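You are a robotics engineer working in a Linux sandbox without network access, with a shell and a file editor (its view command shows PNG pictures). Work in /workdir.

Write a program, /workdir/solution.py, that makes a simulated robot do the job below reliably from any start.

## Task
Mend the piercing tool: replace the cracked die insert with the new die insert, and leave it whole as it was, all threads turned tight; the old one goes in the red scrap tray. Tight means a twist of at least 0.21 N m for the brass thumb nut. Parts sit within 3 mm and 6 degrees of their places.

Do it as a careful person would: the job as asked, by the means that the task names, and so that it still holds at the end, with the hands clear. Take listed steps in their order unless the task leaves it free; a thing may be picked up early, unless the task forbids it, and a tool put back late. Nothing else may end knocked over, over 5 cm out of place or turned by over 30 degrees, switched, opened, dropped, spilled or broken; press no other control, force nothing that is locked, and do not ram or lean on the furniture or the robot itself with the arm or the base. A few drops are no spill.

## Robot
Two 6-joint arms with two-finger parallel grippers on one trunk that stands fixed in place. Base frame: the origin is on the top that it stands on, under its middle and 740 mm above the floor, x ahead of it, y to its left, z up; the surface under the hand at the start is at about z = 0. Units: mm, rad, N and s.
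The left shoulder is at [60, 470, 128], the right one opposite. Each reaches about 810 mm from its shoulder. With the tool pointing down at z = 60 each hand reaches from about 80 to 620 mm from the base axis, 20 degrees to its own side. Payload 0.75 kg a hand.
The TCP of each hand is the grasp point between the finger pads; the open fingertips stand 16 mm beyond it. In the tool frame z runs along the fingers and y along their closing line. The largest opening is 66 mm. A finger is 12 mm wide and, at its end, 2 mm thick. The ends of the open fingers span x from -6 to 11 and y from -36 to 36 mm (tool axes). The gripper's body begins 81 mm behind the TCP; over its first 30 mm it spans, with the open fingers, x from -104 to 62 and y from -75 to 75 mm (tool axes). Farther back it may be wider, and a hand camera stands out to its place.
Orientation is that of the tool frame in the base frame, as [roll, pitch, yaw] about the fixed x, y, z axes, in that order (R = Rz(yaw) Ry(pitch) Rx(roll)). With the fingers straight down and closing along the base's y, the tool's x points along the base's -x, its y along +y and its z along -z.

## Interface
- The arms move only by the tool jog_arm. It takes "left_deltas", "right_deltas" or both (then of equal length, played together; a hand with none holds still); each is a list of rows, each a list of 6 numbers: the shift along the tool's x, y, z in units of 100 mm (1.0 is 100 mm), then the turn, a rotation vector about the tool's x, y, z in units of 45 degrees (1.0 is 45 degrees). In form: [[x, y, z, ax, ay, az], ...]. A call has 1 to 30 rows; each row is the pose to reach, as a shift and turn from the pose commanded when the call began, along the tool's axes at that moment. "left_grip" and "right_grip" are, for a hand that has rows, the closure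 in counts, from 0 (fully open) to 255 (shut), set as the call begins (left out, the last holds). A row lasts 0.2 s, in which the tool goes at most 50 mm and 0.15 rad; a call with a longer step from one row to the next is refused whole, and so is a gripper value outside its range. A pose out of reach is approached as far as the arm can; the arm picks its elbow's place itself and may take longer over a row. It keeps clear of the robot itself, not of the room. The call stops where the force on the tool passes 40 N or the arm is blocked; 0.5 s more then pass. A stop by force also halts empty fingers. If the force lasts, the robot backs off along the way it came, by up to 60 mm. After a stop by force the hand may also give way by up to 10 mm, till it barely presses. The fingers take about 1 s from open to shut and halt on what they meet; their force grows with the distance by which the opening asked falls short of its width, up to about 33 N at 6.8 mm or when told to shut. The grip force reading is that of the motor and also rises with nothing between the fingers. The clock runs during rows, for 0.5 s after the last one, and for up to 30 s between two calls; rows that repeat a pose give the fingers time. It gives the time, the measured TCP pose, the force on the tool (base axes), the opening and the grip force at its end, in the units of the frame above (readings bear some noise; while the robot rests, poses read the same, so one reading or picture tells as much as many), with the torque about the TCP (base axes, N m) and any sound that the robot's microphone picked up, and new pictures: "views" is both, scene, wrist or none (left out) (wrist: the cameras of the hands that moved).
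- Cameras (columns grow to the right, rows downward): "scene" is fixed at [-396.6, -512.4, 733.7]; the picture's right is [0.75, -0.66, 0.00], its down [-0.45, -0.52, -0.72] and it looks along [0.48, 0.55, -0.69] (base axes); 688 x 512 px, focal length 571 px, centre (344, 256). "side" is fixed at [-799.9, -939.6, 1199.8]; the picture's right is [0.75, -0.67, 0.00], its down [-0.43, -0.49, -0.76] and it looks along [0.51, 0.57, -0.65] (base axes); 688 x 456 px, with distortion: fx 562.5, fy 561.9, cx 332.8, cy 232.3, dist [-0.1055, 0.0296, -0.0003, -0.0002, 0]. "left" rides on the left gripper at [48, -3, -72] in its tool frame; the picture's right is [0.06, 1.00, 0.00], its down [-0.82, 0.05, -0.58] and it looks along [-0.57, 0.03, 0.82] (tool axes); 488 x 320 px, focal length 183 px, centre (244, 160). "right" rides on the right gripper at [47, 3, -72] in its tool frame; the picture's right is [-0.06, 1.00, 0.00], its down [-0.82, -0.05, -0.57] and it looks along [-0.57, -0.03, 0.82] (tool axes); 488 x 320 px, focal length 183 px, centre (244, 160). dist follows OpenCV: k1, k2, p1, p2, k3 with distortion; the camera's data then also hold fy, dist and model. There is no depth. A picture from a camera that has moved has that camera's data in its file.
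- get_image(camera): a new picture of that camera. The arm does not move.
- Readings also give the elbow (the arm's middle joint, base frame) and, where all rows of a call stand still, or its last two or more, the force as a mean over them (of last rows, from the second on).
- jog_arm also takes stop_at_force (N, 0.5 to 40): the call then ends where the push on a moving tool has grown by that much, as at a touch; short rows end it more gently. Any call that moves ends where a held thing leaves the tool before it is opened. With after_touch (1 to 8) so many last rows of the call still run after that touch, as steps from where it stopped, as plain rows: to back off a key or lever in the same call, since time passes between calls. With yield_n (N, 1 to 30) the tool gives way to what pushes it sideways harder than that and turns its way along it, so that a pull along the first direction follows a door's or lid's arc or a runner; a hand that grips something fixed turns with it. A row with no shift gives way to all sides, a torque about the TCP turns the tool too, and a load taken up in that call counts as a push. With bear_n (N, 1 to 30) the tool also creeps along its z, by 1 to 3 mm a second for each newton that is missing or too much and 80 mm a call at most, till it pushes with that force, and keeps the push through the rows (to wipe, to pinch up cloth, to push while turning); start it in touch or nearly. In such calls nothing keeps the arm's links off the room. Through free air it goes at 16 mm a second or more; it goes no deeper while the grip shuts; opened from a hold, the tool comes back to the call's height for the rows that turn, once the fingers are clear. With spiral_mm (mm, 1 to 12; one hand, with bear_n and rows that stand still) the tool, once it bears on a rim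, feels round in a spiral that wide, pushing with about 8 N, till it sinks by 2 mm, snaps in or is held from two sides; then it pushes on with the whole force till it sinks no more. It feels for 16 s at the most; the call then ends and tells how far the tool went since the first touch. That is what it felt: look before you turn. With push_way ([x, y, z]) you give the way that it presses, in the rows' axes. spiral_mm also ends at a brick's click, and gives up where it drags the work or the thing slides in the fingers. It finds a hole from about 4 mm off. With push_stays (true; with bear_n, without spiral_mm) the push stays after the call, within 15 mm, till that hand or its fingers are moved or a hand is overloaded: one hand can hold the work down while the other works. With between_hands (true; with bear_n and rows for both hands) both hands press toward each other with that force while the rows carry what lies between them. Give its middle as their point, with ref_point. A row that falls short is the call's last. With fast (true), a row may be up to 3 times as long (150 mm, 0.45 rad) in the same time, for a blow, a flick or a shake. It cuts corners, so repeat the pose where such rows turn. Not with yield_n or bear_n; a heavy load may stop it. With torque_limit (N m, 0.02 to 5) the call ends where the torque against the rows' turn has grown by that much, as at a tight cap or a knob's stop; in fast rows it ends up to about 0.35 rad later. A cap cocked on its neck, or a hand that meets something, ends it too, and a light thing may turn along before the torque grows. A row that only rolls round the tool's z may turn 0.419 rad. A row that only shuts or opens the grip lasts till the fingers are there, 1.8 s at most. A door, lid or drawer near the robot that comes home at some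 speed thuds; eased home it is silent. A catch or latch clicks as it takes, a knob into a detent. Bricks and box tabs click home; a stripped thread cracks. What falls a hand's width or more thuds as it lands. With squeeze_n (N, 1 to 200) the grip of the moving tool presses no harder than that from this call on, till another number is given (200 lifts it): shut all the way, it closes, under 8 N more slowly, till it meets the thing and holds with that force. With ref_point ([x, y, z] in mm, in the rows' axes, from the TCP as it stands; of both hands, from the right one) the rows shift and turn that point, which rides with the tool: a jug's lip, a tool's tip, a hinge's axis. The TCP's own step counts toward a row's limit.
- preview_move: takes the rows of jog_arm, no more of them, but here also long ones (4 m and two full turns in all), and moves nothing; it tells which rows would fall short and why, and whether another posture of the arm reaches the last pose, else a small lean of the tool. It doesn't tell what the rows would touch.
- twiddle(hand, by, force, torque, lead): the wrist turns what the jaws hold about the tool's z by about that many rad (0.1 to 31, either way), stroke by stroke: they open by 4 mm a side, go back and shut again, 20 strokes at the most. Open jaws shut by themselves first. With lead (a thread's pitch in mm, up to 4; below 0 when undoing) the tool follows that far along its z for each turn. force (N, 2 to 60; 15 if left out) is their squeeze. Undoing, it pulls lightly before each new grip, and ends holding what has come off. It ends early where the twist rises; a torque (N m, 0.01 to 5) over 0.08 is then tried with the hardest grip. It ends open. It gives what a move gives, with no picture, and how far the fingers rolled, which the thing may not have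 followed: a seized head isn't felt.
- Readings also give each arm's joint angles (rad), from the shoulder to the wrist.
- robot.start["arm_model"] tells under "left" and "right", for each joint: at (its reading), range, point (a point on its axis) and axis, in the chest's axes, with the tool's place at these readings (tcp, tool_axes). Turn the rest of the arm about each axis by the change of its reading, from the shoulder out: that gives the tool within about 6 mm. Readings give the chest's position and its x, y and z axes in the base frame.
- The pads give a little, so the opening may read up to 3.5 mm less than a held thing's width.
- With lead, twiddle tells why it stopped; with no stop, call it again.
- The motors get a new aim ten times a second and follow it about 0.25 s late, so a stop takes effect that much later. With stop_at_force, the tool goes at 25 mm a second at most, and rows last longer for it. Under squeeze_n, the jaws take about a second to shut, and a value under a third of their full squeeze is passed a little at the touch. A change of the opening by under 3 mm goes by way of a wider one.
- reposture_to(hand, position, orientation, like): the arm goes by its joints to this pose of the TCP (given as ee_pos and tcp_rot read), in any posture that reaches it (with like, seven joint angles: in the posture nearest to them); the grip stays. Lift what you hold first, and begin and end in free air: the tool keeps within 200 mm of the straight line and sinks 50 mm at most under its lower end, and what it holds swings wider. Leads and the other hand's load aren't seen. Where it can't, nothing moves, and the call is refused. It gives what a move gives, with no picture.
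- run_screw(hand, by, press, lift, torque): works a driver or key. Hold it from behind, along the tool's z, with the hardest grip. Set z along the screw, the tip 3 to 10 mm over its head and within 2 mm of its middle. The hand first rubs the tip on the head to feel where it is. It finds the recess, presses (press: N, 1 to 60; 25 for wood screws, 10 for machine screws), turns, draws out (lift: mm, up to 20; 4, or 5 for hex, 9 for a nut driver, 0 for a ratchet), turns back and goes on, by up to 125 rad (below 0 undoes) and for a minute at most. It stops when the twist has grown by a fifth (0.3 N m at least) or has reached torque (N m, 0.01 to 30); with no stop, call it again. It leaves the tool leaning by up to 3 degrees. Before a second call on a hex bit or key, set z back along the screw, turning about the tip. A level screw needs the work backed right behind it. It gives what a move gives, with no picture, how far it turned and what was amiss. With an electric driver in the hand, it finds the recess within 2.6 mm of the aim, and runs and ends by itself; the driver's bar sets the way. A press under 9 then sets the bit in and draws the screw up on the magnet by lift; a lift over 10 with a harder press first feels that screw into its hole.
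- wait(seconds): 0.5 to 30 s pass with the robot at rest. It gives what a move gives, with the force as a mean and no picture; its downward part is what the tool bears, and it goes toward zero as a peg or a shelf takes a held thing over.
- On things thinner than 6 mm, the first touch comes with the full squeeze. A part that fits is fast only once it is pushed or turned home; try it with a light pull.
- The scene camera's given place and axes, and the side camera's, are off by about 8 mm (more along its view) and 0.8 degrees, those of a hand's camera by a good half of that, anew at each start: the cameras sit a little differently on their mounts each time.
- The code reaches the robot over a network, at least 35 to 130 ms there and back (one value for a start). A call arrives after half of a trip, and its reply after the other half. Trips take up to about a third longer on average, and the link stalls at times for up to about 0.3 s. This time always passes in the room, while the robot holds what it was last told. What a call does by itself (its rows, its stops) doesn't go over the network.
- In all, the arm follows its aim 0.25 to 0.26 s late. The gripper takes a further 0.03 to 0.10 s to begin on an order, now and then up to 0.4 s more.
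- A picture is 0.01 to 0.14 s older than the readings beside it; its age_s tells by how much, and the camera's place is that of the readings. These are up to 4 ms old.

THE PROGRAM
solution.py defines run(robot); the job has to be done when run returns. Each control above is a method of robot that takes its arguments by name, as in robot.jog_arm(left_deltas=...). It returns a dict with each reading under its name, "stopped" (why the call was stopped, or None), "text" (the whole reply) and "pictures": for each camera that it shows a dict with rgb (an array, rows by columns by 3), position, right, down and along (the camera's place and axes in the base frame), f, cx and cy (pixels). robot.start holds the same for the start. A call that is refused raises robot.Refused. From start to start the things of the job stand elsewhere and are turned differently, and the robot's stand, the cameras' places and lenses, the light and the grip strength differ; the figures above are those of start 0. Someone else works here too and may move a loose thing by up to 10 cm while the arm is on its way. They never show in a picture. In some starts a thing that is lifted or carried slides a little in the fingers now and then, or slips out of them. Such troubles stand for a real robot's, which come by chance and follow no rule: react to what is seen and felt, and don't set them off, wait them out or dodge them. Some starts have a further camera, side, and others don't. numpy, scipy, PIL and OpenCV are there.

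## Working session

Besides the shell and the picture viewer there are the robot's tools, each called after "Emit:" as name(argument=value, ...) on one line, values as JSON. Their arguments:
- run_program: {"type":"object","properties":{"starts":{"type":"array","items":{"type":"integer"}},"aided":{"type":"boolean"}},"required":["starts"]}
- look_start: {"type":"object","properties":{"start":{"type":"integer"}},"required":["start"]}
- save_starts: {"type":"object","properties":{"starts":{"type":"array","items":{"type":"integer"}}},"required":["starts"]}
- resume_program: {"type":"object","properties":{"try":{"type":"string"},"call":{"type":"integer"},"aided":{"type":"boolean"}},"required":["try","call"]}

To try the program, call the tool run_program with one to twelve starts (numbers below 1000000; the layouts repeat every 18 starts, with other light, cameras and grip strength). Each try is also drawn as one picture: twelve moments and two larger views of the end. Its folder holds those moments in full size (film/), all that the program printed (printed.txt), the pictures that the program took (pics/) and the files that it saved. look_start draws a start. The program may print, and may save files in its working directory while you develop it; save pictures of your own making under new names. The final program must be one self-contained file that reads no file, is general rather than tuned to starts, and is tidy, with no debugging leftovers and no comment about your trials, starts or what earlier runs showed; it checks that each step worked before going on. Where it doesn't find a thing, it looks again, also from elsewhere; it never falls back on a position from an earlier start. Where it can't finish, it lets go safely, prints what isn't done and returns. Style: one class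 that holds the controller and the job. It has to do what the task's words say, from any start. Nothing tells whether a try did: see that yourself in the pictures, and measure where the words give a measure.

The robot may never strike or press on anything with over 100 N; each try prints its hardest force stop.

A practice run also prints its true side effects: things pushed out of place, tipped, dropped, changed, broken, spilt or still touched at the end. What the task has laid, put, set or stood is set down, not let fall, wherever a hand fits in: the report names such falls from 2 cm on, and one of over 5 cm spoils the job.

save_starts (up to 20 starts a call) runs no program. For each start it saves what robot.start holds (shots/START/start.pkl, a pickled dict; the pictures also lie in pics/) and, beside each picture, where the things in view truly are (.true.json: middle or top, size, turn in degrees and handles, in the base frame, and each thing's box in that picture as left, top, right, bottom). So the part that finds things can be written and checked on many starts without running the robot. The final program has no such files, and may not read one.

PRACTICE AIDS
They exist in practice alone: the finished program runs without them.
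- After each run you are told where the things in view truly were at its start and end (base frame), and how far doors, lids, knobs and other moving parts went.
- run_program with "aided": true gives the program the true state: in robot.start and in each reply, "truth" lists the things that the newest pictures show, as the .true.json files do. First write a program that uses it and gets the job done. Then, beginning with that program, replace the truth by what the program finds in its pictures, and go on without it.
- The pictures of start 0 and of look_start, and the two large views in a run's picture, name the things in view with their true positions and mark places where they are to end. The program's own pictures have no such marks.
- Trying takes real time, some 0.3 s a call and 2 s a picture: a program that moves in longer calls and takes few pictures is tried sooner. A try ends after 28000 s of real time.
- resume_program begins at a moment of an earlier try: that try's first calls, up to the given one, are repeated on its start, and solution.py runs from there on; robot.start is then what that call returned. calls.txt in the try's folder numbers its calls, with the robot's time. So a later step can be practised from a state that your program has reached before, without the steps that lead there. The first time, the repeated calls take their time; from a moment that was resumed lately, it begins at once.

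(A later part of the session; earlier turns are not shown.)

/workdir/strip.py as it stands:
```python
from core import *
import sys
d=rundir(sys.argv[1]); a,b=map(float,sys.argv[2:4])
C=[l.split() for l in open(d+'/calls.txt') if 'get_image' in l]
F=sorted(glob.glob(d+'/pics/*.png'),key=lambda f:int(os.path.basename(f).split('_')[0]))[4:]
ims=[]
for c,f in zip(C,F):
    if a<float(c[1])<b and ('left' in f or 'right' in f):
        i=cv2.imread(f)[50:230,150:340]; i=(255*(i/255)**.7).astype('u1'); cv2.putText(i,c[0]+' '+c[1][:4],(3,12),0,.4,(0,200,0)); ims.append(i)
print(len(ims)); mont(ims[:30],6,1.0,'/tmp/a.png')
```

```bash
cd /workdir && cat src/j_job.py src/k_run.py
```

```text
    # ------------------------------------------------------------ handling parts

    def best_place(self, arm, part, in_hand, host):
        """The best of the poses in which a part may be put on a host, and the length of its lead there."""
        if host is self.tool:
            seat = raised(part.seat, THREAD * (part.shape is NUT))
            places = [host.T @ seat @ flat(0, 0, 0, turn * DEG) for turn in part.fits]
        elif host is self.holder:
            places = [host.T @ flat(0, 0, 5, turn * DEG) for turn in range(0, 360, 30)]
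        else:
            places = [host.T @ flat(x, 0, 4, turn * DEG) for x in (0, -20, 20) for turn in range(0, 360, 45)]
        lead = 0 if host is self.tray else part.lead
        merit = self.comfort(arm, places @ inv(in_hand), self.balls(width_in(part, in_hand) + PLAY, part, in_hand),
                             (part, host), (0, max(lead + 10, 25) if lead else 40))
        return Record(merit=merit.max(), T=places[merit.argmax()], lead=lead)

    def best_spot(self, arm, hand_over):
        """The best free spot on the table for the load, as near to upright as it can be set down."""
        part, in_hand = arm.load, arm.load.in_hand
        opening, turn = width_in(part, in_hand) + PLAY, np.arctan2(in_hand[1, 0], -in_hand[1, 1]) / DEG
        spots = self.tool.T @ [flat(x, y, 0, yaw * DEG) for x in range(-150, 151, 25) for y in range(-195, 196, 15)
                               for yaw in range(0, 360, 90) if abs(x) > 110 or abs(y) > 70]
        for tilt in (90, -90, 180, 0) if part is self.punch else (0, 90, -90, 180):
            places = spots @ grounded(part.shape, -tilt * DEG * in_hand[1, :3])
            merit = self.comfort(arm, places @ inv(in_hand), self.balls(opening, part, in_hand), (part,), (0, 40))
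            if merit.max() > 0:
                places, merit = places[merit > 0], merit[merit > 0]
                if hand_over:
                    leans = [lean for lean in RIGHTING_LEANS if 0 < abs(tilt) - abs(lean) < 60] or [0]
                    turns = (turn, turn + 180) if tilt or len(part.grasps) > 2 else part.grasps
                    grasps = [grasp_on(part, places[0], one, lean) for one in turns for lean in leans]
                    ahead = np.max([[self.comfort(one, places @ grasp, self.balls(opening), (part,), (0, 40))
                                     for one in self.arms] for grasp in grasps], 0)
                    merit = (merit + (ahead.max(0) if tilt else ahead.min(0))) / 2
                merit -= 0.08 * norm((places - self.tool.T @ part.seat)[:, :2, 3])
                return Record(merit=merit.max(), T=places[merit.argmax()], lead=0)
        return Record(merit=-1)

    def best_grasp(self, part, host):
        """The arm and grasp that suit both where the part is and where it is to go, or else where it is."""
        T, offers = self.place_of(part), []
        turns, leans = (part.grasps, (0,)) if part.host else (sorted({0, 90, 180, 270, *part.grasps}), LEANS)
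        for arm, turn in itertools.product(self.arms, turns):
            plumb = inv(grasp_on(part, np.eye(4), turn, 0))
            width = width_in(part, plumb)
            there = self.best_place(arm, part, plumb, host).merit if host else 1
            for lean in leans:
                grasp, key = grasp_on(part, T, turn, lean), (arm.name, turn, lean)
                merit = self.comfort(arm, [T @ grasp], self.balls(width + PLAY), (part, part.host), (0, 25))[0]
                cost = (2 * arm.resting + 15 * part.tried.count(key) + 20 * (turn not in part.grasps)
                        + 4 * abs(wrap(lean, 90)) ** 0.4 + 8 * bool(lean and part.tried) + 200 * abs(T @ grasp)[2, 1]
                        + (32 + 15 * len(part.tried)) * ((abs(lean) + 35) // 90))
                if merit > 0 and width < WIDE_OPEN - 8:
                    offers.append(Record(merit=merit + there - cost, arm=arm, grasp=grasp, width=width, key=key,
                                         direct=there > 0 and not lean and turn in part.grasps))
        return max(offers, key=lambda offer: offer.merit, default=None)

    def shove(self, part):
        """Push a part that no hand can grasp along the table, to where the fingers have room."""
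        points, offers = apply(part.T, part.shape.edges[:, :3]), []
        for arm, turn, side, length in itertools.product(self.arms, range(0, 360, 90), (1, -1), range(40, 161, 20)):
            yaw = yaw_of(part.T) + turn * DEG
            way = side * flat(0, 0, 0, yaw)[:3, 0]
            start = hand_at(*(points.mean(0) - way * (np.ptp(points @ way) / 2 + 20))[:2], points[:, 2].min() + 20, yaw)
            poses = [shifted(start, share * length * way) for share in np.linspace(0, 1, 5)]
            grasps = [shifted(upright(part.T), (length - 15) * way) @ hand_at(0, 0, part.grip, one * DEG)
                      for one in part.grasps]
            balls = self.balls(6, part, inv(start) @ part.T)
            on_way = min(self.comfort(arm, poses, balls, (part,), (0, 25)).min(),
                         self.comfort(arm, poses, balls + (0, 0, 0, 4), (part, self.tool)).min())
            after = max(self.comfort(one, grasps, self.balls(50), (part,), (0, 25)).max() for one in self.arms)
            if min(on_way, after) > 0:
                offers.append((on_way + after - 0.2 * length, arm, start, poses[-1]))
        if not offers:
            raise RuntimeError("no hand can get at the %s" % part.name)
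        _, arm, start, end = max(offers, key=lambda offer: offer[0])
        self.use(arm)
        self.travel(arm, self.above(arm, start, 45))
        self.look(arm)
        self.grip(arm, 6)
        part.sure, part.T = False, shifted(part.T, 0.8 * (end - start)[:3, 3])
        self.move(arm, start, end, step=5)
        self.move(arm, self.above(arm, shifted(end, 10 * unit((start - end)[:3, 3])), 45))

    def above(self, arm, T, height):
        """The pose that high over T, or as high as the arm reaches."""
        poses = np.array([raised(T, h) for h in np.linspace(height, 0, 12)])
        return poses[np.argmax(posture(arm.chain, poses, GRIPPER).spare > 4)]

    def pick(self, part, offer):
        arm, grasp = offer.arm, offer.grasp
        part.tried.append(offer.key)
        self.use(arm)
        for height in (45, 22):
            before = self.place_of(part)
            if height == 45:
                self.travel(arm, self.above(arm, before @ grasp, height))
            else:
                self.move(arm, raised(before @ grasp, height), opening=offer.width + PLAY)
            view = self.look(arm)
            if part.seated:
                self.confirm(arm, view)
            else:
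                part.sure = self.measure(view, part)
                if not part.sure or norm((part.T - before)[:2, 3]) > 15 or part.T[:3, 2] @ before[:3, 2] < 0:
                    raise InterruptedError("the %s isn't where it was" % part.name)
        part.T = self.place_of(part)
        goal = part.T @ grasp
        self.move(arm, raised(goal, 4), step=6)
        self.settle(arm, goal)
        if norm((goal - self.tcp(arm))[:3, 3]) > 4:
            part.sure = part.seated
            raise InterruptedError("the hand doesn't get down to the %s" % part.name)
        self.grip(arm, 0)
        if abs(arm.opening + 1 - offer.width) > 4:
            part.sure, part.fallen = part.seated, not part.seated
            raise InterruptedError("the fingers missed the %s" % part.name)
        part.in_hand = inv(grasp)
        part.in_hand[[0, 2], 3] = (inv(self.tcp(arm)) @ part.T)[[0, 2], 3]
        self.set_seated(part, False)
        self.take_load(arm, part)
        self.lift(arm, part.lead if part.T[2, 3] > 20 or part.host is self.holder else 0)

    def lift(self, arm, lead):
        part, start = arm.load, self.tcp(arm)
        for height in np.arange(9, lead + 10, 8) if lead else ():
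            if self.push(arm, raised(start, height), 1, 4.5) > 6.8:
                self.push(arm, start, -1, 2)
                self.let_go(arm)
                part.engaged = PITCH * (part.host is self.tool)
                raise InterruptedError("the %s sticks" % part.name)
        part.host = None
        self.move(arm, self.above(arm, start, lead + 22 if lead else 42))
        self.inspect(arm)

    def let_go(self, arm):
        part = arm.load
        self.take_load(arm, None)
        self.relax(arm)
        self.grip(arm, arm.opening + PLAY)
        self.move(arm, self.above(arm, self.tcp(arm), 42))

    def put(self, arm, host, hand_over=False):
        part = arm.load
        for _ in range(3):
            place = self.best_place(arm, part, part.in_hand, host) if host else self.best_spot(arm, hand_over)
            if place.merit < 0:
                raise InterruptedError("there is no room to put the %s" % part.name)
            self.travel(arm, self.above(arm, place.T @ inv(part.in_hand), place.lead + 22 if place.lead else 42))
            view = self.inspect(arm)
            if host in (None, self.tool):
                break
            before = host.T
            if not self.measure(view, host):
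                self.locate(host)
            elif norm((host.T - before)[:2, 3]) < 6:
                place.T = host.T @ inv(before) @ place.T
                break
        else:
            raise InterruptedError("the %s keeps moving" % host.name)
        if place.lead:
            self.mate(arm, host, inv(host.T) @ place.T)
        else:
            self.set_down(arm, place.T)
        part.host = host
        self.let_go(arm)
        part.T = squared(part.shape, part.T, 1)
        seen = self.measure(self.look(arm), part)
        part.fallen = part.T[2, 2] < 0.5
        if not seen or host is self.tool and norm((part.T - place.T)[:3, 3] * (1, 1, 0.7)) > 3.2:
            part.sure, part.fallen = False, True

    def park(self, arm):
        """Put the load where it can be grasped anew."""
        part = arm.load
        stands = part is self.punch and self.best_place(arm, part, part.in_hand, self.holder).merit > 0
        self.put(arm, self.holder if stands else None, True)

    def set_down(self, arm, place):
        goal = place @ inv(arm.load.in_hand)
        self.move(arm, raised(goal, 8))
        for depth in (1, 4.5, 8, 11.5):
            self.move(arm, raised(goal, -depth), step=2.5, touching=True)
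            if (self.tcp(arm) - goal)[2, 3] + depth > 1.8:
                return

    def mate(self, arm, host, seat):
        """Line the load up over its pins by sight, and lower it in steps, lightly, till it sits."""
        part = arm.load
        pins = np.outer(part.pins, (1, 0, 0))

        def hand(height, offset):
            return host.T @ seat @ pose(offset + height * UP) @ inv(part.in_hand)

        def misses():
            return apply(inv(host.T @ seat) @ self.place_of(part), pins) - pins

        for offset in np.r_[np.zeros((2, 3)), 1.2 * ROUND[::4]]:
            for gap in (13, 7):
                self.move(arm, hand(part.lead + gap, offset), step=4)
                view = self.inspect(arm)
                if host is self.tool:
                    self.confirm(arm, view)
                else:
                    self.measure(view, host)
            for gap in (4.5, 3.5, 2.8, 2.2, 1.8):
                self.move(arm, hand(part.lead + gap, offset), step=2)
                if norm((misses() - offset)[:, :2]).max() < 0.55:
                    break
            start = raised(self.tcp(arm), -misses()[:, 2].mean())
            outward = unit((start[:3, 3] - arm.shoulder) * (1, 1, 0))
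            start = shifted(start, outward * (outward @ (hand(0, offset) - start)[:3, 3]))
            for height in (*np.arange(part.lead - 4, 0, -5), -3):
                entering = height == part.lead - 4
                self.push(arm, raised(start, height), -1, 1.8 - min(height, 0), (1.4,) if entering else (1.4, 2.2, 2.2))
                if entering and len(pins) > 1:
                    self.inspect(arm)
                if misses()[:, 2].max() > max(height, 0) + 2.3:
                    break
            else:
                return
            self.move(arm, raised(self.tcp(arm), part.lead + 4 - misses()[:, 2].min()), step=3, touching=True)
        raise InterruptedError("the %s doesn't go into its place" % part.name)

    def recover(self):
        """After a mishap: put down what a hand still holds, or else open it and draw it back."""
        for arm in self.arms:
            if not arm.resting:
                if not arm.load:
                    self.grip(arm, arm.opening + PLAY)
                hand = self.tcp(arm)
                self.move(arm, self.above(arm, hand, np.clip(125 - hand[2, 3], 5, 42)))
                if arm.load:
                    self.park(arm)

    def find_again(self, part):
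        with contextlib.suppress(RuntimeError):
            self.locate(part)
        if not part.sure:
            part.fallen = True
            self.withdraw()
            self.locate(part)
        part.host, part.fallen = None, part.fallen or part.T[2, 2] < 0.5
        if part is self.plate and part.T[:3, 0] @ part.last[:3, 0] < 0:
            # Its ends look alike; it is likelier to have turned the lesser way.
            part.T = part.T @ flat(0, 0, 0, np.pi)
        if part.T[2, 2] > 0.99:
            if norm((part.T - self.tool.T @ part.seat)[:2, 3]) < 4:
                part.host = self.tool
            elif (np.abs(apply(inv(self.tray.T), part.T[:3, 3])) < (72, 52, 10)).all():
                part.host = self.tray
        part.engaged = PITCH * (part.host is self.tool)

    def bring(self, part, host):
        """Take a part to a host, or to the table; where no grasp will do for both ends, grasp it anew on the way."""
        for _ in range(6):
            if not part.sure:
                self.find_again(part)
            on_thread = part.shape is NUT and host is self.tool and part.T[2, 3] < part.seat[2, 3] + THREAD + 3
            if part.host is host and (host is self.tray or on_thread):
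                return
            if part.shape is NUT and part.engaged > 0:
                self.screw(part, -1)
            offer = self.best_grasp(part, self.holder if part is self.punch and part.fallen else host)
            if not offer:
                self.shove(part)
                continue
            self.pick(part, offer)
            if offer.direct:
                self.put(offer.arm, host)
            else:
                self.park(offer.arm)
            if part.sure and not part.fallen and part.host is host:
                self.set_seated(part, host is self.tool and part.shape is not NUT)
                part.tried.clear()
                return
        raise InterruptedError("the %s didn't get to its place" % part.name)

    # ------------------------------------------------------------ turning the nuts

    def best_strokes(self, nut):
        """The arm and the range of its wrist's turns that best reach round a nut."""
        turns, offers = np.arange(-150, 151, 15) * DEG, []
        for arm in self.arms:
            merit = self.comfort(arm, [self.at_nut(arm, nut, 0, turn) for turn in turns], self.balls(NUT_OPENING),
                                 (nut, self.tool), (0, 25))
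            offers += [(merit[first:last + 1].min() + last - first, arm, turns[first], turns[last])
                       for first in range(len(turns)) for last in range(first + 6, min(first + 18, len(turns)))
                       if merit[first:last + 1].min() > 0]
        if not offers:
            raise RuntimeError("no hand can turn the %s" % nut.name)
        return max(offers, key=lambda offer: offer[0])[1:]

    def at_nut(self, arm, nut, height, turn):
        x, y, z = apply(self.tool.T, nut.seat[:3, 3])
        return hand_at(x, y, z + height + nut.grip + 1, np.arctan2(arm.shoulder[1] - y, arm.shoulder[0] - x) + turn)

    def gauge_nut(self, arm, nut):
        """Correct how far a nut has risen above its seat by what the open hand's camera sees."""
        nut.T = self.tool.T @ raised(nut.seat, nut.rise)
        view = self.look(arm)
        T = inv(view.T) @ nut.T
        found = fit(view, NUT, T, T, (0.2, 0.2, 3, 0.002, 0.002, 0.002), self.blockers(view, nut))
        nut.rise += found.change[2] * (found.score > 0.6)

    def check_hold(self, arm, nut):
        """Make sure that the fingers have the nut on its stud; one that is nearly free may have come off."""
        off = norm((self.tcp(arm) - self.tool.T @ nut.seat)[:2, 3])
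        if off > 9 or abs(arm.opening + 1 - width_in(nut, np.eye(4))) > 4.5:
            nut.fallen = nut.rise > THREAD - 2
            nut.sure = not nut.fallen
            raise InterruptedError("the fingers have no hold of the %s" % nut.name)

    def stroke(self, arm, nut, way, span):
        """Grip a nut, turn it by at most the span and let go of it. Returns the angle that was asked."""
        self.grip(arm, 0)
        self.check_hold(arm, nut)
        if way > 0 and nut.rise > THREAD - 0.8:
            self.move(arm, raised(self.tcp(arm), -1.5), touching=True)
        step, angle = (0.07, min(span - 0.8, 2)) if way > 0 and nut.rise < 1.6 else (0.35, span)
        snug = self.roll(arm, way * angle, way * angle * LEAD, step, torque_limit=0.18 if way > 0 else 1.5)["stopped"]
        self.check_hold(arm, nut)
        if way > 0 and snug and nut.rise < 2:
            self.set_seated(nut, self.tighten(arm))
        self.relax(arm)
        self.grip(arm, NUT_OPENING)
        return angle

    def screw(self, nut, way):
        """Turn a nut, stroke by stroke, down till it is tight (way 1) or up till it is free (way -1)."""
        arm, low, high = self.best_strokes(nut)
        first, turned = high if way > 0 else low, 0.0
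        self.use(arm)
        self.travel(arm, self.above(arm, self.at_nut(arm, nut, nut.rise, first), 41))
        self.confirm(arm, self.look(arm))
        self.set_seated(nut, False)
        nut.T = self.tool.T @ raised(nut.seat, nut.rise)
        self.move(arm, self.at_nut(arm, nut, nut.rise + 4, first), step=6, opening=NUT_OPENING)
        while not nut.seated:
            if turned * LEAD > 2.5 * THREAD:
                raise RuntimeError("the %s doesn't turn %s" % (nut.name, "tight" if way > 0 else "free"))
            self.gauge_nut(arm, nut)
            if way < 0 and nut.engaged < 0 and nut.rise > THREAD - 0.8:
                nut.rise, nut.T = THREAD, self.tool.T @ raised(nut.seat, THREAD)
                break
            self.settle(arm, self.at_nut(arm, nut, nut.rise, first))
            angle = self.stroke(arm, nut, way, high - low)
            last = self.wrist_turn(arm, self.tcp(arm))
            nut.rise = np.clip(nut.rise + (last - first) * LEAD, 0, THREAD)
            nut.engaged += way * angle * LEAD
            turned += angle
            if not nut.seated:
                # The open fingers turn back well above the stripper plate.
                self.move(arm, self.at_nut(arm, nut, nut.rise + 4, last), step=4)
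                self.roll(arm, last - first)
        self.move(arm, self.above(arm, self.tcp(arm), 42))

    def tighten(self, arm):
        """Turn on in small steps till the twist is well above what counts as tight."""
        for _ in range(32):
            self.roll(arm, 0.025)
            if arm.twist > TIGHT:
                return True
        return False

    # ------------------------------------------------------------ the job

    def steps(self):
        yield "find the tool, the tray, the holder and the new insert", self.survey
        yield "take the punch out", self.bring, self.punch, self.holder
        for nut in self.nuts:
            yield "take off the " + nut.name, self.bring, nut, None
        yield "take the stripper plate off", self.bring, self.plate, None
        yield "put the cracked insert in the scrap tray", self.bring, self.old, self.tray
        for part in (self.new, self.plate, *self.nuts, self.punch):
            yield "fit the " + part.name, self.fit_part, part
        yield "draw the hands back", self.withdraw

    def fit_part(self, part):
        self.bring(part, self.tool)
        if part.shape is NUT:
            self.screw(part, 1)

    def withdraw(self):
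        for arm in self.arms:
            self.rest(arm)

    def persist(self, step, *arguments):
        """Do a step; where it fails, put things right and try it again."""
        for attempt in range(8):
            try:
                if attempt:
                    self.recover()
                return step(*arguments)
            except (InterruptedError, ValueError, self.robot.Refused) as trouble:
                print("Trying again: %s." % trouble)
        raise RuntimeError("a step keeps failing")

    def work(self):
        steps = list(self.steps())
        try:
            while steps:
                self.persist(*steps[0][1:])
                steps.pop(0)
        except Exception as trouble:
            print("Stopped, because %s. Not done: %s." % (trouble, "; ".join(step[0] for step in steps)))
            for step in (self.recover, self.withdraw):
                with contextlib.suppress(RuntimeError):
                    self.persist(step)


def run(robot):
    Mender(robot).work()
```

Emit:
run_program(starts=[330,331,332,333,334,335,336,337,338,339,340,341], aided=false)

```text
start 330: the program ran to its end; ended at 1356 s after 672 calls; force stops 0; side effects: none; picture: runs/033_start330/film.png
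truly, at the start (base frame, mm): new die insert middle [27.0, -194.0, 9.0], turned -52.0 degrees; stripper plate middle [130.0, 0.0, 53.0], turned -90.0 degrees; piercing punch middle [130.0, 0.0, 68.0], turned -90.0 degrees; spacer bush middle [130.0, 55.0, 36.0], turned -90.0 degrees; spacer bush middle [130.0, -55.0, 36.0], turned -90.0 degrees; brass thumb nut middle [130.0, 55.0, 67.0], turned -90.0 degrees; brass thumb nut middle [130.0, -55.0, 67.0], turned -90.0 degrees; cracked die insert middle [130.0, 0.0, 34.0], turned -90.0 degrees; scrap tray top [130.0, 260.0, 4.0], turned -90.0 degrees; leaflet middle [417.0, 0.0, 133.0], turned -77.0 degrees; red scrap tray middle [130.0, 260.0, 15.0], turned -90.0 degrees
truly, at the end (base frame, mm): new die insert middle [130.0, 0.0, 34.0], turned -90.0 degrees; stripper plate middle [130.0, 0.0, 53.0], turned -90.0 degrees; piercing punch middle [130.0, 0.0, 68.0], turned -90.0 degrees; spacer bush middle [130.0, 55.0, 36.0], turned -90.0 degrees; spacer bush middle [130.0, -55.0, 36.0], turned -90.0 degrees; brass thumb nut middle [130.0, 55.0, 67.0], turned -123.0 degrees; brass thumb nut middle [130.0, -55.0, 67.0], turned -92.0 degrees; cracked die insert middle [129.0, 236.0, 13.0], turned -90.0 degrees; scrap tray top [130.0, 259.0, 4.0], turned -90.0 degrees; red scrap tray middle [130.0, 259.0, 15.0], turned -90.0 degrees; leaflet middle [417.0, 0.0, 133.0], turned -77.0 degrees

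start 331: the program ran to its end; ended at 1402 s after 658 calls; force stops 0; side effects: none; picture: runs/033_start331/film.png
truly, at the start (base frame, mm): new die insert middle [54.0, -264.0, 9.0], turned -65.0 degrees; stripper plate middle [130.0, 0.0, 53.0], turned -90.0 degrees; piercing punch middle [130.0, 0.0, 68.0], turned -90.0 degrees; spacer bush middle [130.0, 55.0, 36.0], turned -90.0 degrees; spacer bush middle [130.0, -55.0, 36.0], turned -90.0 degrees; brass thumb nut middle [130.0, 55.0, 67.0], turned -90.0 degrees; brass thumb nut middle [130.0, -55.0, 67.0], turned -90.0 degrees; cracked die insert middle [130.0, 0.0, 34.0], turned -90.0 degrees; scrap tray top [130.0, 260.0, 4.0], turned -90.0 degrees; leaflet middle [374.0, 66.0, 133.0], turned -107.0 degrees; red scrap tray middle [130.0, 260.0, 15.0], turned -90.0 degrees
truly, at the end (base frame, mm): new die insert middle [130.0, 0.0, 34.0], turned -90.0 degrees; stripper plate middle [130.0, -1.0, 53.0], turned -90.0 degrees; piercing punch middle [131.0, 0.0, 68.0], turned -91.0 degrees; spacer bush middle [130.0, 55.0, 36.0], turned -90.0 degrees; spacer bush middle [130.0, -55.0, 36.0], turned -90.0 degrees; brass thumb nut middle [130.0, 55.0, 67.0], turned -92.0 degrees; brass thumb nut middle [130.0, -55.0, 67.0], turned -119.0 degrees; cracked die insert middle [131.0, 238.0, 13.0], turned -90.0 degrees; scrap tray top [130.0, 260.0, 4.0], turned -90.0 degrees; red scrap tray middle [130.0, 260.0, 15.0], turned -90.0 degrees; leaflet middle [374.0, 66.0, 133.0], turned -107.0 degrees

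start 332: the program ran to its end; ended at 1362 s after 678 calls; force stops 0; side effects: none; picture: runs/033_start332/film.png
truly, at the start (base frame, mm): new die insert middle [128.0, -231.0, 9.0], turned 68.0 degrees; stripper plate middle [130.0, 0.0, 53.0], turned -90.0 degrees; piercing punch middle [130.0, 0.0, 68.0], turned -90.0 degrees; spacer bush middle [130.0, 55.0, 36.0], turned -90.0 degrees; spacer bush middle [130.0, -55.0, 36.0], turned -90.0 degrees; brass thumb nut middle [130.0, 55.0, 67.0], turned -90.0 degrees; brass thumb nut middle [130.0, -55.0, 67.0], turned -90.0 degrees; cracked die insert middle [130.0, 0.0, 34.0], turned -90.0 degrees; scrap tray top [130.0, 260.0, 4.0], turned -90.0 degrees; leaflet middle [390.0, -100.0, 133.0], turned -72.0 degrees; red scrap tray middle [130.0, 260.0, 15.0], turned -90.0 degrees
truly, at the end (base frame, mm): new die insert middle [130.0, 0.0, 34.0], turned 90.0 degrees; stripper plate middle [129.0, 0.0, 53.0], turned -90.0 degrees; piercing punch middle [129.0, 0.0, 68.0], turned -90.0 degrees; spacer bush middle [130.0, 55.0, 36.0], turned -90.0 degrees; spacer bush middle [130.0, -55.0, 36.0], turned -90.0 degrees; brass thumb nut middle [130.0, 55.0, 67.0], turned -109.0 degrees; brass thumb nut middle [130.0, -55.0, 67.0], turned -132.0 degrees; cracked die insert middle [131.0, 238.0, 13.0], turned -90.0 degrees; scrap tray top [130.0, 260.0, 4.0], turned -90.0 degrees; leaflet middle [390.0, -100.0, 133.0], turned -72.0 degrees; red scrap tray middle [130.0, 260.0, 15.0], turned -90.0 degrees

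start 333: the program ran to its end; ended at 1445 s after 705 calls; force stops 0; side effects: none; picture: runs/033_start333/film.png
truly, at the start (base frame, mm): new die insert middle [82.0, -107.0, 9.0], turned 96.0 degrees; stripper plate middle [180.0, -50.0, 53.0], turned -90.0 degrees; piercing punch middle [180.0, -50.0, 68.0], turned -90.0 degrees; brass thumb nut middle [180.0, 5.0, 67.0], turned -90.0 degrees; brass thumb nut middle [180.0, -105.0, 67.0], turned -90.0 degrees; cracked die insert middle [180.0, -50.0, 34.0], turned -90.0 degrees; scrap tray top [180.0, 210.0, 4.0], turned -90.0 degrees; leaflet middle [426.0, -94.0, 133.0], turned -74.0 degrees; red scrap tray middle [180.0, 210.0, 15.0], turned -90.0 degrees
truly, at the end (base frame, mm): new die insert middle [180.0, -50.0, 34.0], turned -90.0 degrees; stripper plate middle [180.0, -50.0, 53.0], turned -90.0 degrees; piercing punch middle [180.0, -50.0, 68.0], turned -90.0 degrees; spacer bush middle [180.0, -105.0, 36.0], turned -90.0 degrees; brass thumb nut middle [180.0, 5.0, 67.0], turned 177.0 degrees; brass thumb nut middle [180.0, -105.0, 67.0], turned -146.0 degrees; cracked die insert middle [180.0, 228.0, 13.0], turned -45.0 degrees; scrap tray top [181.0, 209.0, 4.0], turned -90.0 degrees; red scrap tray middle [181.0, 209.0, 15.0], turned -90.0 degrees; leaflet middle [426.0, -94.0, 133.0], turned -74.0 degrees
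Trying again: the new die insert isn't where it was.

start 334: the program ran to its end; ended at 1398 s after 675 calls; force stops 0; side effects: none; picture: runs/033_start334/film.png
truly, at the start (base frame, mm): new die insert middle [292.0, -82.0, 9.0], turned 16.0 degrees; stripper plate middle [180.0, -50.0, 53.0], turned -90.0 degrees; piercing punch middle [180.0, -50.0, 68.0], turned -90.0 degrees; spacer bush middle [180.0, 5.0, 36.0], turned -90.0 degrees; spacer bush middle [180.0, -105.0, 36.0], turned -90.0 degrees; brass thumb nut middle [180.0, 5.0, 67.0], turned -90.0 degrees; brass thumb nut middle [180.0, -105.0, 67.0], turned -90.0 degrees; cracked die insert middle [180.0, -50.0, 34.0], turned -90.0 degrees; scrap tray top [180.0, 210.0, 4.0], turned -90.0 degrees; leaflet middle [491.0, -27.0, 133.0], turned -106.0 degrees; red scrap tray middle [180.0, 210.0, 15.0], turned -90.0 degrees
truly, at the end (base frame, mm): new die insert middle [180.0, -50.0, 34.0], turned 90.0 degrees; stripper plate middle [180.0, -51.0, 53.0], turned -90.0 degrees; piercing punch middle [181.0, -50.0, 68.0], turned -90.0 degrees; spacer bush middle [180.0, 5.0, 36.0], turned -90.0 degrees; spacer bush middle [180.0, -105.0, 36.0], turned -90.0 degrees; brass thumb nut middle [180.0, 5.0, 67.0], turned -105.0 degrees; brass thumb nut middle [180.0, -105.0, 67.0], turned -110.0 degrees; cracked die insert middle [179.0, 190.0, 13.0], turned -90.0 degrees; scrap tray top [180.0, 209.0, 4.0], turned -90.0 degrees; red scrap tray middle [180.0, 209.0, 15.0], turned -90.0 degrees; leaflet middle [491.0, -27.0, 133.0], turned -106.0 degrees

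start 335: the program ran to its end; ended at 1431 s after 681 calls; force stops 0; side effects: none; picture: runs/033_start335/film.png
truly, at the start (base frame, mm): new die insert middle [216.0, -300.0, 9.0], turned 139.0 degrees; stripper plate middle [180.0, 0.0, 53.0], turned -90.0 degrees; piercing punch middle [180.0, 0.0, 68.0], turned -90.0 degrees; spacer bush middle [180.0, -55.0, 36.0], turned -90.0 degrees; brass thumb nut middle [180.0, 55.0, 67.0], turned -90.0 degrees; brass thumb nut middle [180.0, -55.0, 67.0], turned -90.0 degrees; cracked die insert middle [180.0, 0.0, 34.0], turned -90.0 degrees; scrap tray top [180.0, 260.0, 4.0], turned -90.0 degrees; leaflet middle [399.0, 28.0, 133.0], turned -101.0 degrees; red scrap tray middle [180.0, 260.0, 15.0], turned -90.0 degrees
truly, at the end (base frame, mm): new die insert middle [180.0, 0.0, 34.0], turned 90.0 degrees; stripper plate middle [180.0, 0.0, 53.0], turned -90.0 degrees; piercing punch middle [179.0, 0.0, 68.0], turned -90.0 degrees; brass thumb nut middle [180.0, 55.0, 67.0], turned -86.0 degrees; brass thumb nut middle [180.0, -55.0, 67.0], turned -84.0 degrees; cracked die insert middle [181.0, 259.0, 13.0], turned -45.0 degrees; scrap tray top [180.0, 260.0, 4.0], turned -90.0 degrees; red scrap tray middle [180.0, 260.0, 15.0], turned -90.0 degrees; leaflet middle [399.0, 28.0, 133.0], turned -101.0 degrees

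start 336: the program ran to its end; ended at 1417 s after 685 calls; force stops 0; side effects: none; picture: runs/033_start336/film.png
truly, at the start (base frame, mm): new die insert middle [-1.0, -207.0, 9.0], turned -2.0 degrees; stripper plate middle [130.0, 0.0, 53.0], turned -90.0 degrees; piercing punch middle [130.0, 0.0, 68.0], turned -90.0 degrees; spacer bush middle [130.0, 55.0, 36.0], turned -90.0 degrees; spacer bush middle [130.0, -55.0, 36.0], turned -90.0 degrees; brass thumb nut middle [130.0, 55.0, 67.0], turned -90.0 degrees; brass thumb nut middle [130.0, -55.0, 67.0], turned -90.0 degrees; cracked die insert middle [130.0, 0.0, 34.0], turned -90.0 degrees; scrap tray top [130.0, 260.0, 4.0], turned -90.0 degrees; leaflet middle [360.0, -47.0, 133.0], turned -98.0 degrees; red scrap tray middle [130.0, 260.0, 15.0], turned -90.0 degrees
truly, at the end (base frame, mm): new die insert middle [130.0, 0.0, 34.0], turned -90.0 degrees; stripper plate middle [130.0, -1.0, 53.0], turned -90.0 degrees; piercing punch middle [130.0, -1.0, 68.0], turned -90.0 degrees; spacer bush middle [130.0, 55.0, 36.0], turned -90.0 degrees; spacer bush middle [130.0, -55.0, 36.0], turned -90.0 degrees; brass thumb nut middle [130.0, 55.0, 67.0], turned -71.0 degrees; brass thumb nut middle [130.0, -55.0, 67.0], turned -89.0 degrees; cracked die insert middle [130.0, 239.0, 13.0], turned -90.0 degrees; scrap tray top [130.0, 260.0, 4.0], turned -90.0 degrees; red scrap tray middle [130.0, 260.0, 15.0], turned -90.0 degrees; leaflet middle [360.0, -47.0, 133.0], turned -98.0 degrees

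start 337: the program ran to its end; ended at 1396 s after 683 calls; force stops 0; side effects: none; picture: runs/033_start337/film.png
truly, at the start (base frame, mm): new die insert middle [109.0, -228.0, 9.0], turned 47.0 degrees; stripper plate middle [180.0, -50.0, 53.0], turned -90.0 degrees; piercing punch middle [180.0, -50.0, 68.0], turned -90.0 degrees; spacer bush middle [180.0, 5.0, 36.0], turned -90.0 degrees; spacer bush middle [180.0, -105.0, 36.0], turned -90.0 degrees; brass thumb nut middle [180.0, 5.0, 67.0], turned -90.0 degrees; brass thumb nut middle [180.0, -105.0, 67.0], turned -90.0 degrees; cracked die insert middle [180.0, -50.0, 34.0], turned -90.0 degrees; scrap tray top [180.0, 210.0, 4.0], turned -90.0 degrees; leaflet middle [433.0, 7.0, 133.0], turned -87.0 degrees; red scrap tray middle [180.0, 210.0, 15.0], turned -90.0 degrees
truly, at the end (base frame, mm): new die insert middle [180.0, -50.0, 34.0], turned 90.0 degrees; stripper plate middle [180.0, -51.0, 53.0], turned -90.0 degrees; piercing punch middle [180.0, -51.0, 68.0], turned -90.0 degrees; spacer bush middle [180.0, 5.0, 36.0], turned -90.0 degrees; spacer bush middle [180.0, -105.0, 36.0], turned -90.0 degrees; brass thumb nut middle [180.0, 5.0, 67.0], turned -99.0 degrees; brass thumb nut middle [180.0, -105.0, 67.0], turned -134.0 degrees; cracked die insert middle [181.0, 229.0, 13.0], turned -45.0 degrees; scrap tray top [181.0, 209.0, 4.0], turned -90.0 degrees; red scrap tray middle [181.0, 209.0, 15.0], turned -90.0 degrees; leaflet middle [433.0, 7.0, 133.0], turned -87.0 degrees

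start 338: the program ran to its end; ended at 1295 s after 640 calls; force stops 0; side effects: none; picture: runs/033_start338/film.png
truly, at the start (base frame, mm): new die insert middle [41.0, -150.0, 9.0], turned -122.0 degrees; stripper plate middle [180.0, 0.0, 53.0], turned -90.0 degrees; piercing punch middle [180.0, 0.0, 68.0], turned -90.0 degrees; spacer bush middle [180.0, -55.0, 36.0], turned -90.0 degrees; brass thumb nut middle [180.0, 55.0, 67.0], turned -90.0 degrees; brass thumb nut middle [180.0, -55.0, 67.0], turned -90.0 degrees; cracked die insert middle [180.0, 0.0, 34.0], turned -90.0 degrees; scrap tray top [180.0, 260.0, 4.0], turned -90.0 degrees; leaflet middle [428.0, -112.0, 133.0], turned -77.0 degrees; red scrap tray middle [180.0, 260.0, 15.0], turned -90.0 degrees
truly, at the end (base frame, mm): new die insert middle [180.0, 0.0, 34.0], turned -90.0 degrees; stripper plate middle [180.0, -1.0, 53.0], turned -90.0 degrees; piercing punch middle [180.0, 0.0, 68.0], turned -90.0 degrees; spacer bush middle [180.0, -55.0, 36.0], turned -90.0 degrees; brass thumb nut middle [180.0, 55.0, 67.0], turned -119.0 degrees; brass thumb nut middle [180.0, -55.0, 67.0], turned -159.0 degrees; cracked die insert middle [180.0, 278.0, 13.0], turned -45.0 degrees; scrap tray top [181.0, 259.0, 4.0], turned -90.0 degrees; red scrap tray middle [181.0, 259.0, 15.0], turned -90.0 degrees; leaflet middle [428.0, -112.0, 133.0], turned -77.0 degrees

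start 339: the program ran to its end; ended at 1758 s after 909 calls; force stops 0; side effects: none; picture: runs/033_start339/film.png
truly, at the start (base frame, mm): new die insert middle [261.0, 173.0, 9.0], turned 104.0 degrees; stripper plate middle [120.0, 50.0, 53.0], turned 90.0 degrees; piercing punch middle [120.0, 50.0, 68.0], turned 90.0 degrees; spacer bush middle [120.0, -5.0, 36.0], turned 90.0 degrees; spacer bush middle [120.0, 105.0, 36.0], turned 90.0 degrees; brass thumb nut middle [120.0, -5.0, 67.0], turned 90.0 degrees; brass thumb nut middle [120.0, 105.0, 67.0], turned 90.0 degrees; cracked die insert middle [120.0, 50.0, 34.0], turned 90.0 degrees; scrap tray top [120.0, -210.0, 4.0], turned 90.0 degrees; red scrap tray middle [120.0, -210.0, 15.0], turned 90.0 degrees
truly, at the end (base frame, mm): new die insert middle [120.0, 50.0, 34.0], turned 90.0 degrees; stripper plate middle [120.0, 51.0, 53.0], turned 90.0 degrees; piercing punch middle [121.0, 50.0, 68.0], turned 91.0 degrees; spacer bush middle [120.0, -5.0, 36.0], turned 90.0 degrees; spacer bush middle [120.0, 105.0, 36.0], turned 90.0 degrees; brass thumb nut middle [120.0, -5.0, 67.0], turned 7.0 degrees; brass thumb nut middle [120.0, 105.0, 67.0], turned 88.0 degrees; cracked die insert middle [121.0, -187.0, 13.0], turned 90.0 degrees; scrap tray top [120.0, -209.0, 4.0], turned 90.0 degrees; red scrap tray middle [120.0, -209.0, 15.0], turned 90.0 degrees

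start 340: the program ran to its end; ended at 1391 s after 698 calls; force stops 0; side effects: none; picture: runs/033_start340/film.png
truly, at the start (base frame, mm): new die insert middle [426.0, 193.0, 9.0], turned -88.0 degrees; stripper plate middle [370.0, 0.0, 53.0], turned 90.0 degrees; piercing punch middle [370.0, 0.0, 68.0], turned 90.0 degrees; spacer bush middle [370.0, -55.0, 36.0], turned 90.0 degrees; spacer bush middle [370.0, 55.0, 36.0], turned 90.0 degrees; brass thumb nut middle [370.0, -55.0, 67.0], turned 90.0 degrees; brass thumb nut middle [370.0, 55.0, 67.0], turned 90.0 degrees; cracked die insert middle [370.0, 0.0, 34.0], turned 90.0 degrees; scrap tray top [370.0, -260.0, 4.0], turned 90.0 degrees; leaflet middle [184.0, -66.0, 133.0], turned 92.0 degrees; red scrap tray middle [370.0, -260.0, 15.0], turned 90.0 degrees
truly, at the end (base frame, mm): new die insert middle [370.0, 0.0, 34.0], turned -90.0 degrees; stripper plate middle [370.0, 1.0, 53.0], turned 90.0 degrees; piercing punch middle [370.0, 0.0, 68.0], turned 91.0 degrees; spacer bush middle [370.0, -55.0, 36.0], turned 90.0 degrees; spacer bush middle [370.0, 55.0, 36.0], turned 90.0 degrees; brass thumb nut middle [370.0, -55.0, 67.0], turned 64.0 degrees; brass thumb nut middle [370.0, 55.0, 67.0], turned 78.0 degrees; cracked die insert middle [371.0, -241.0, 13.0], turned 45.0 degrees; scrap tray top [370.0, -260.0, 4.0], turned 90.0 degrees; red scrap tray middle [370.0, -260.0, 15.0], turned 90.0 degrees; leaflet middle [184.0, -66.0, 133.0], turned 92.0 degrees

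start 341: the program ran to its end; ended at 1396 s after 685 calls; force stops 0; side effects: none; picture: runs/033_start341/film.png
truly, at the start (base frame, mm): new die insert middle [50.0, -152.0, 9.0], turned -175.0 degrees; stripper plate middle [180.0, -50.0, 53.0], turned -90.0 degrees; piercing punch middle [180.0, -50.0, 68.0], turned -90.0 degrees; spacer bush middle [180.0, -105.0, 36.0], turned -90.0 degrees; brass thumb nut middle [180.0, 5.0, 67.0], turned -90.0 degrees; brass thumb nut middle [180.0, -105.0, 67.0], turned -90.0 degrees; cracked die insert middle [180.0, -50.0, 34.0], turned -90.0 degrees; scrap tray top [180.0, 210.0, 4.0], turned -90.0 degrees; leaflet middle [454.0, -92.0, 133.0], turned -80.0 degrees; red scrap tray middle [180.0, 210.0, 15.0], turned -90.0 degrees
truly, at the end (base frame, mm): new die insert middle [180.0, -50.0, 34.0], turned -90.0 degrees; stripper plate middle [180.0, -49.0, 53.0], turned -90.0 degrees; piercing punch middle [180.0, -50.0, 68.0], turned -90.0 degrees; spacer bush middle [180.0, -105.0, 36.0], turned -90.0 degrees; brass thumb nut middle [180.0, 5.0, 67.0], turned -105.0 degrees; brass thumb nut middle [180.0, -105.0, 67.0], turned -135.0 degrees; cracked die insert middle [180.0, 229.0, 13.0], turned -45.0 degrees; scrap tray top [180.0, 210.0, 4.0], turned -90.0 degrees; red scrap tray middle [180.0, 210.0, 15.0], turned -90.0 degrees; leaflet middle [454.0, -92.0, 133.0], turned -80.0 degrees
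```

View /workdir/runs/033_start339/film.png

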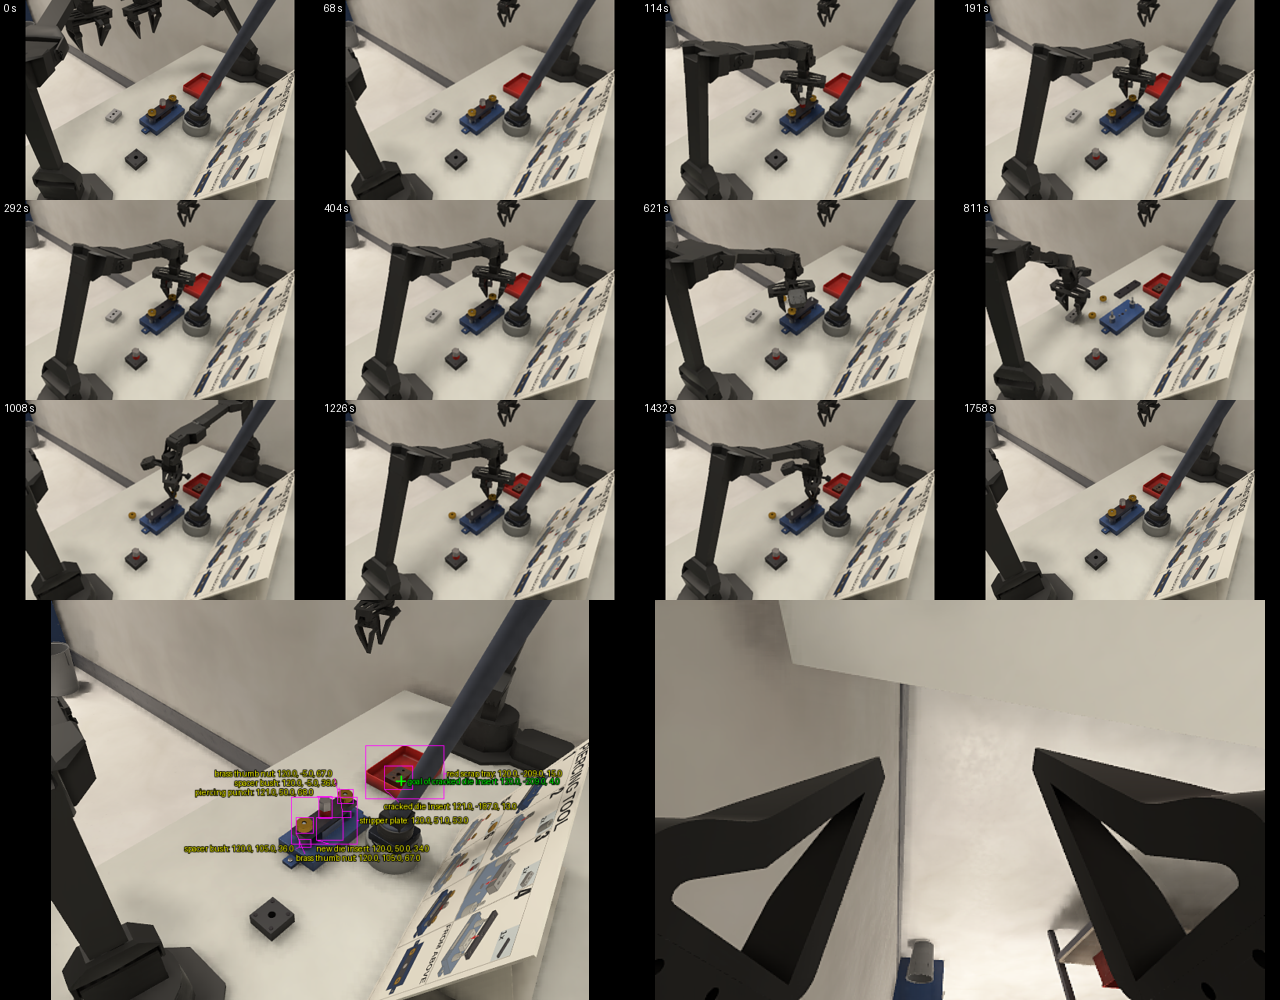

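View /workdir/runs/033_start333/film.png

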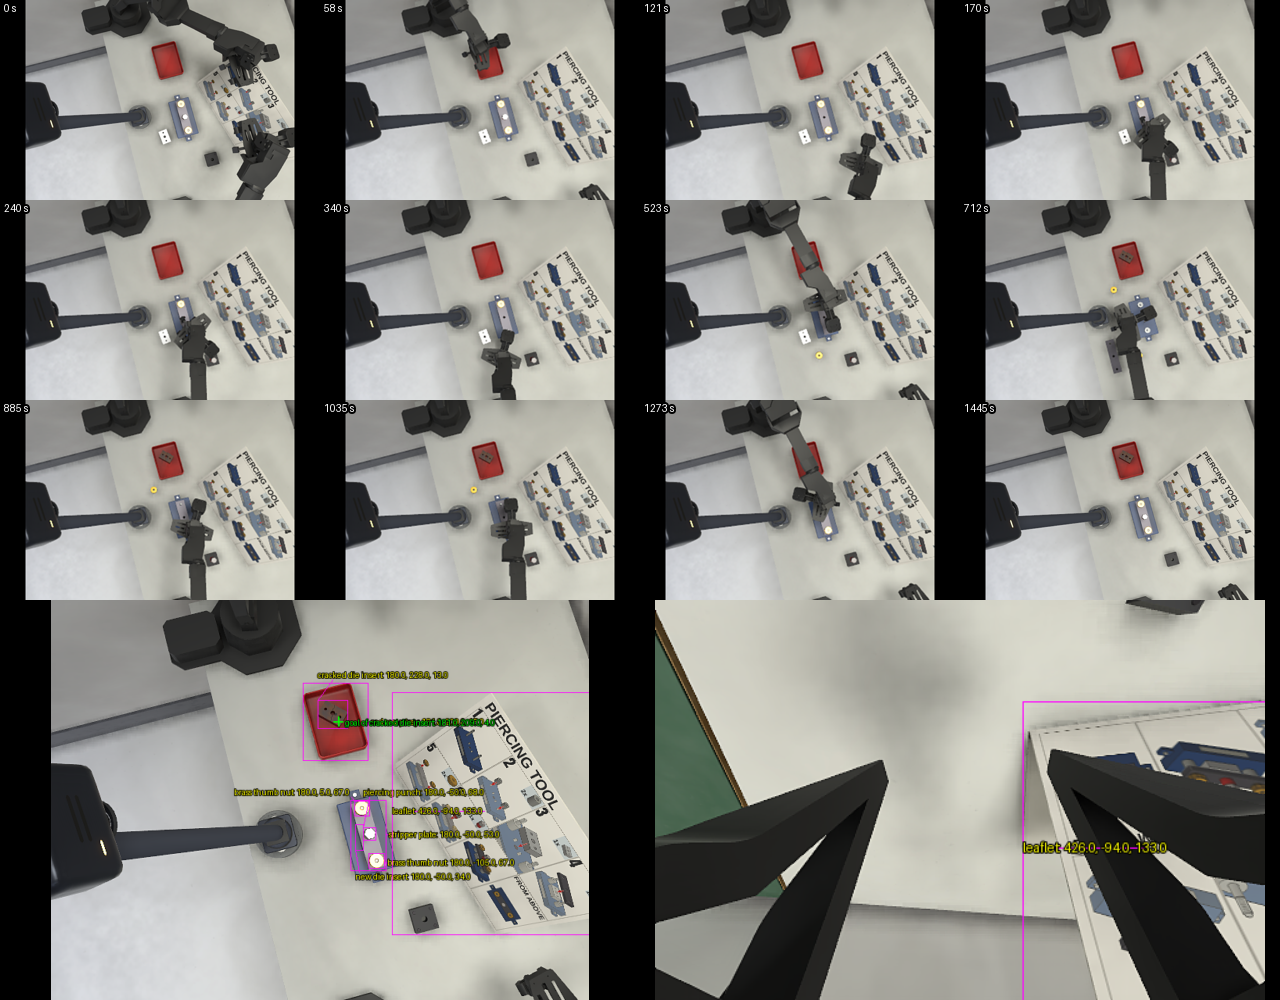

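```bash
cd /workdir && cp solution.py final_029.py && for s in 330 331 332 333 334 335 336 337 338 339 340 341; do echo "== $s: $(cat runs/033_start$s/printed.txt | head -5)"; done; ls runs/033_start339; head -5 runs/033_start339/calls.txt; tail -25 runs/033_start339/calls.txt | cut -c1-220
```

```text
== 330: 
== 331: 
== 332: 
== 333: Trying again: the new die insert isn't where it was.
== 334: 
== 335: 
== 336: 
== 337: 
== 338: 
== 339: 
== 340: 
== 341: 
calls.txt
film
film.png
pics
printed.txt
solution.py
1 9.8 s jog_arm
2 14.9 s jog_arm
3 15.0 s get_image
4 15.3 s get_image
5 32.7 s jog_arm
885 1706.4 s jog_arm
886 1708.0 s jog_arm
887 1710.9 s jog_arm
888 1713.9 s jog_arm
889 1716.3 s jog_arm
890 1716.5 s get_image
891 1721.8 s jog_arm
892 1724.8 s jog_arm
893 1724.9 s get_image
894 1727.6 s jog_arm
895 1727.7 s get_image
896 1730.0 s jog_arm
897 1730.1 s get_image
898 1732.0 s jog_arm
899 1733.7 s jog_arm
900 1735.5 s jog_arm
901 1738.1 s jog_arm
902 1740.8 s jog_arm
903 1743.4 s jog_arm
904 1745.8 s jog_arm
905 1746.8 s jog_arm
906 1748.3 s jog_arm
907 1751.3 s jog_arm
908 1751.5 s get_image
909 1757.5 s jog_arm
```

```bash
cd /workdir && python3 strip.py 033:333 690 770 | tail -5
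```

```text
11
```

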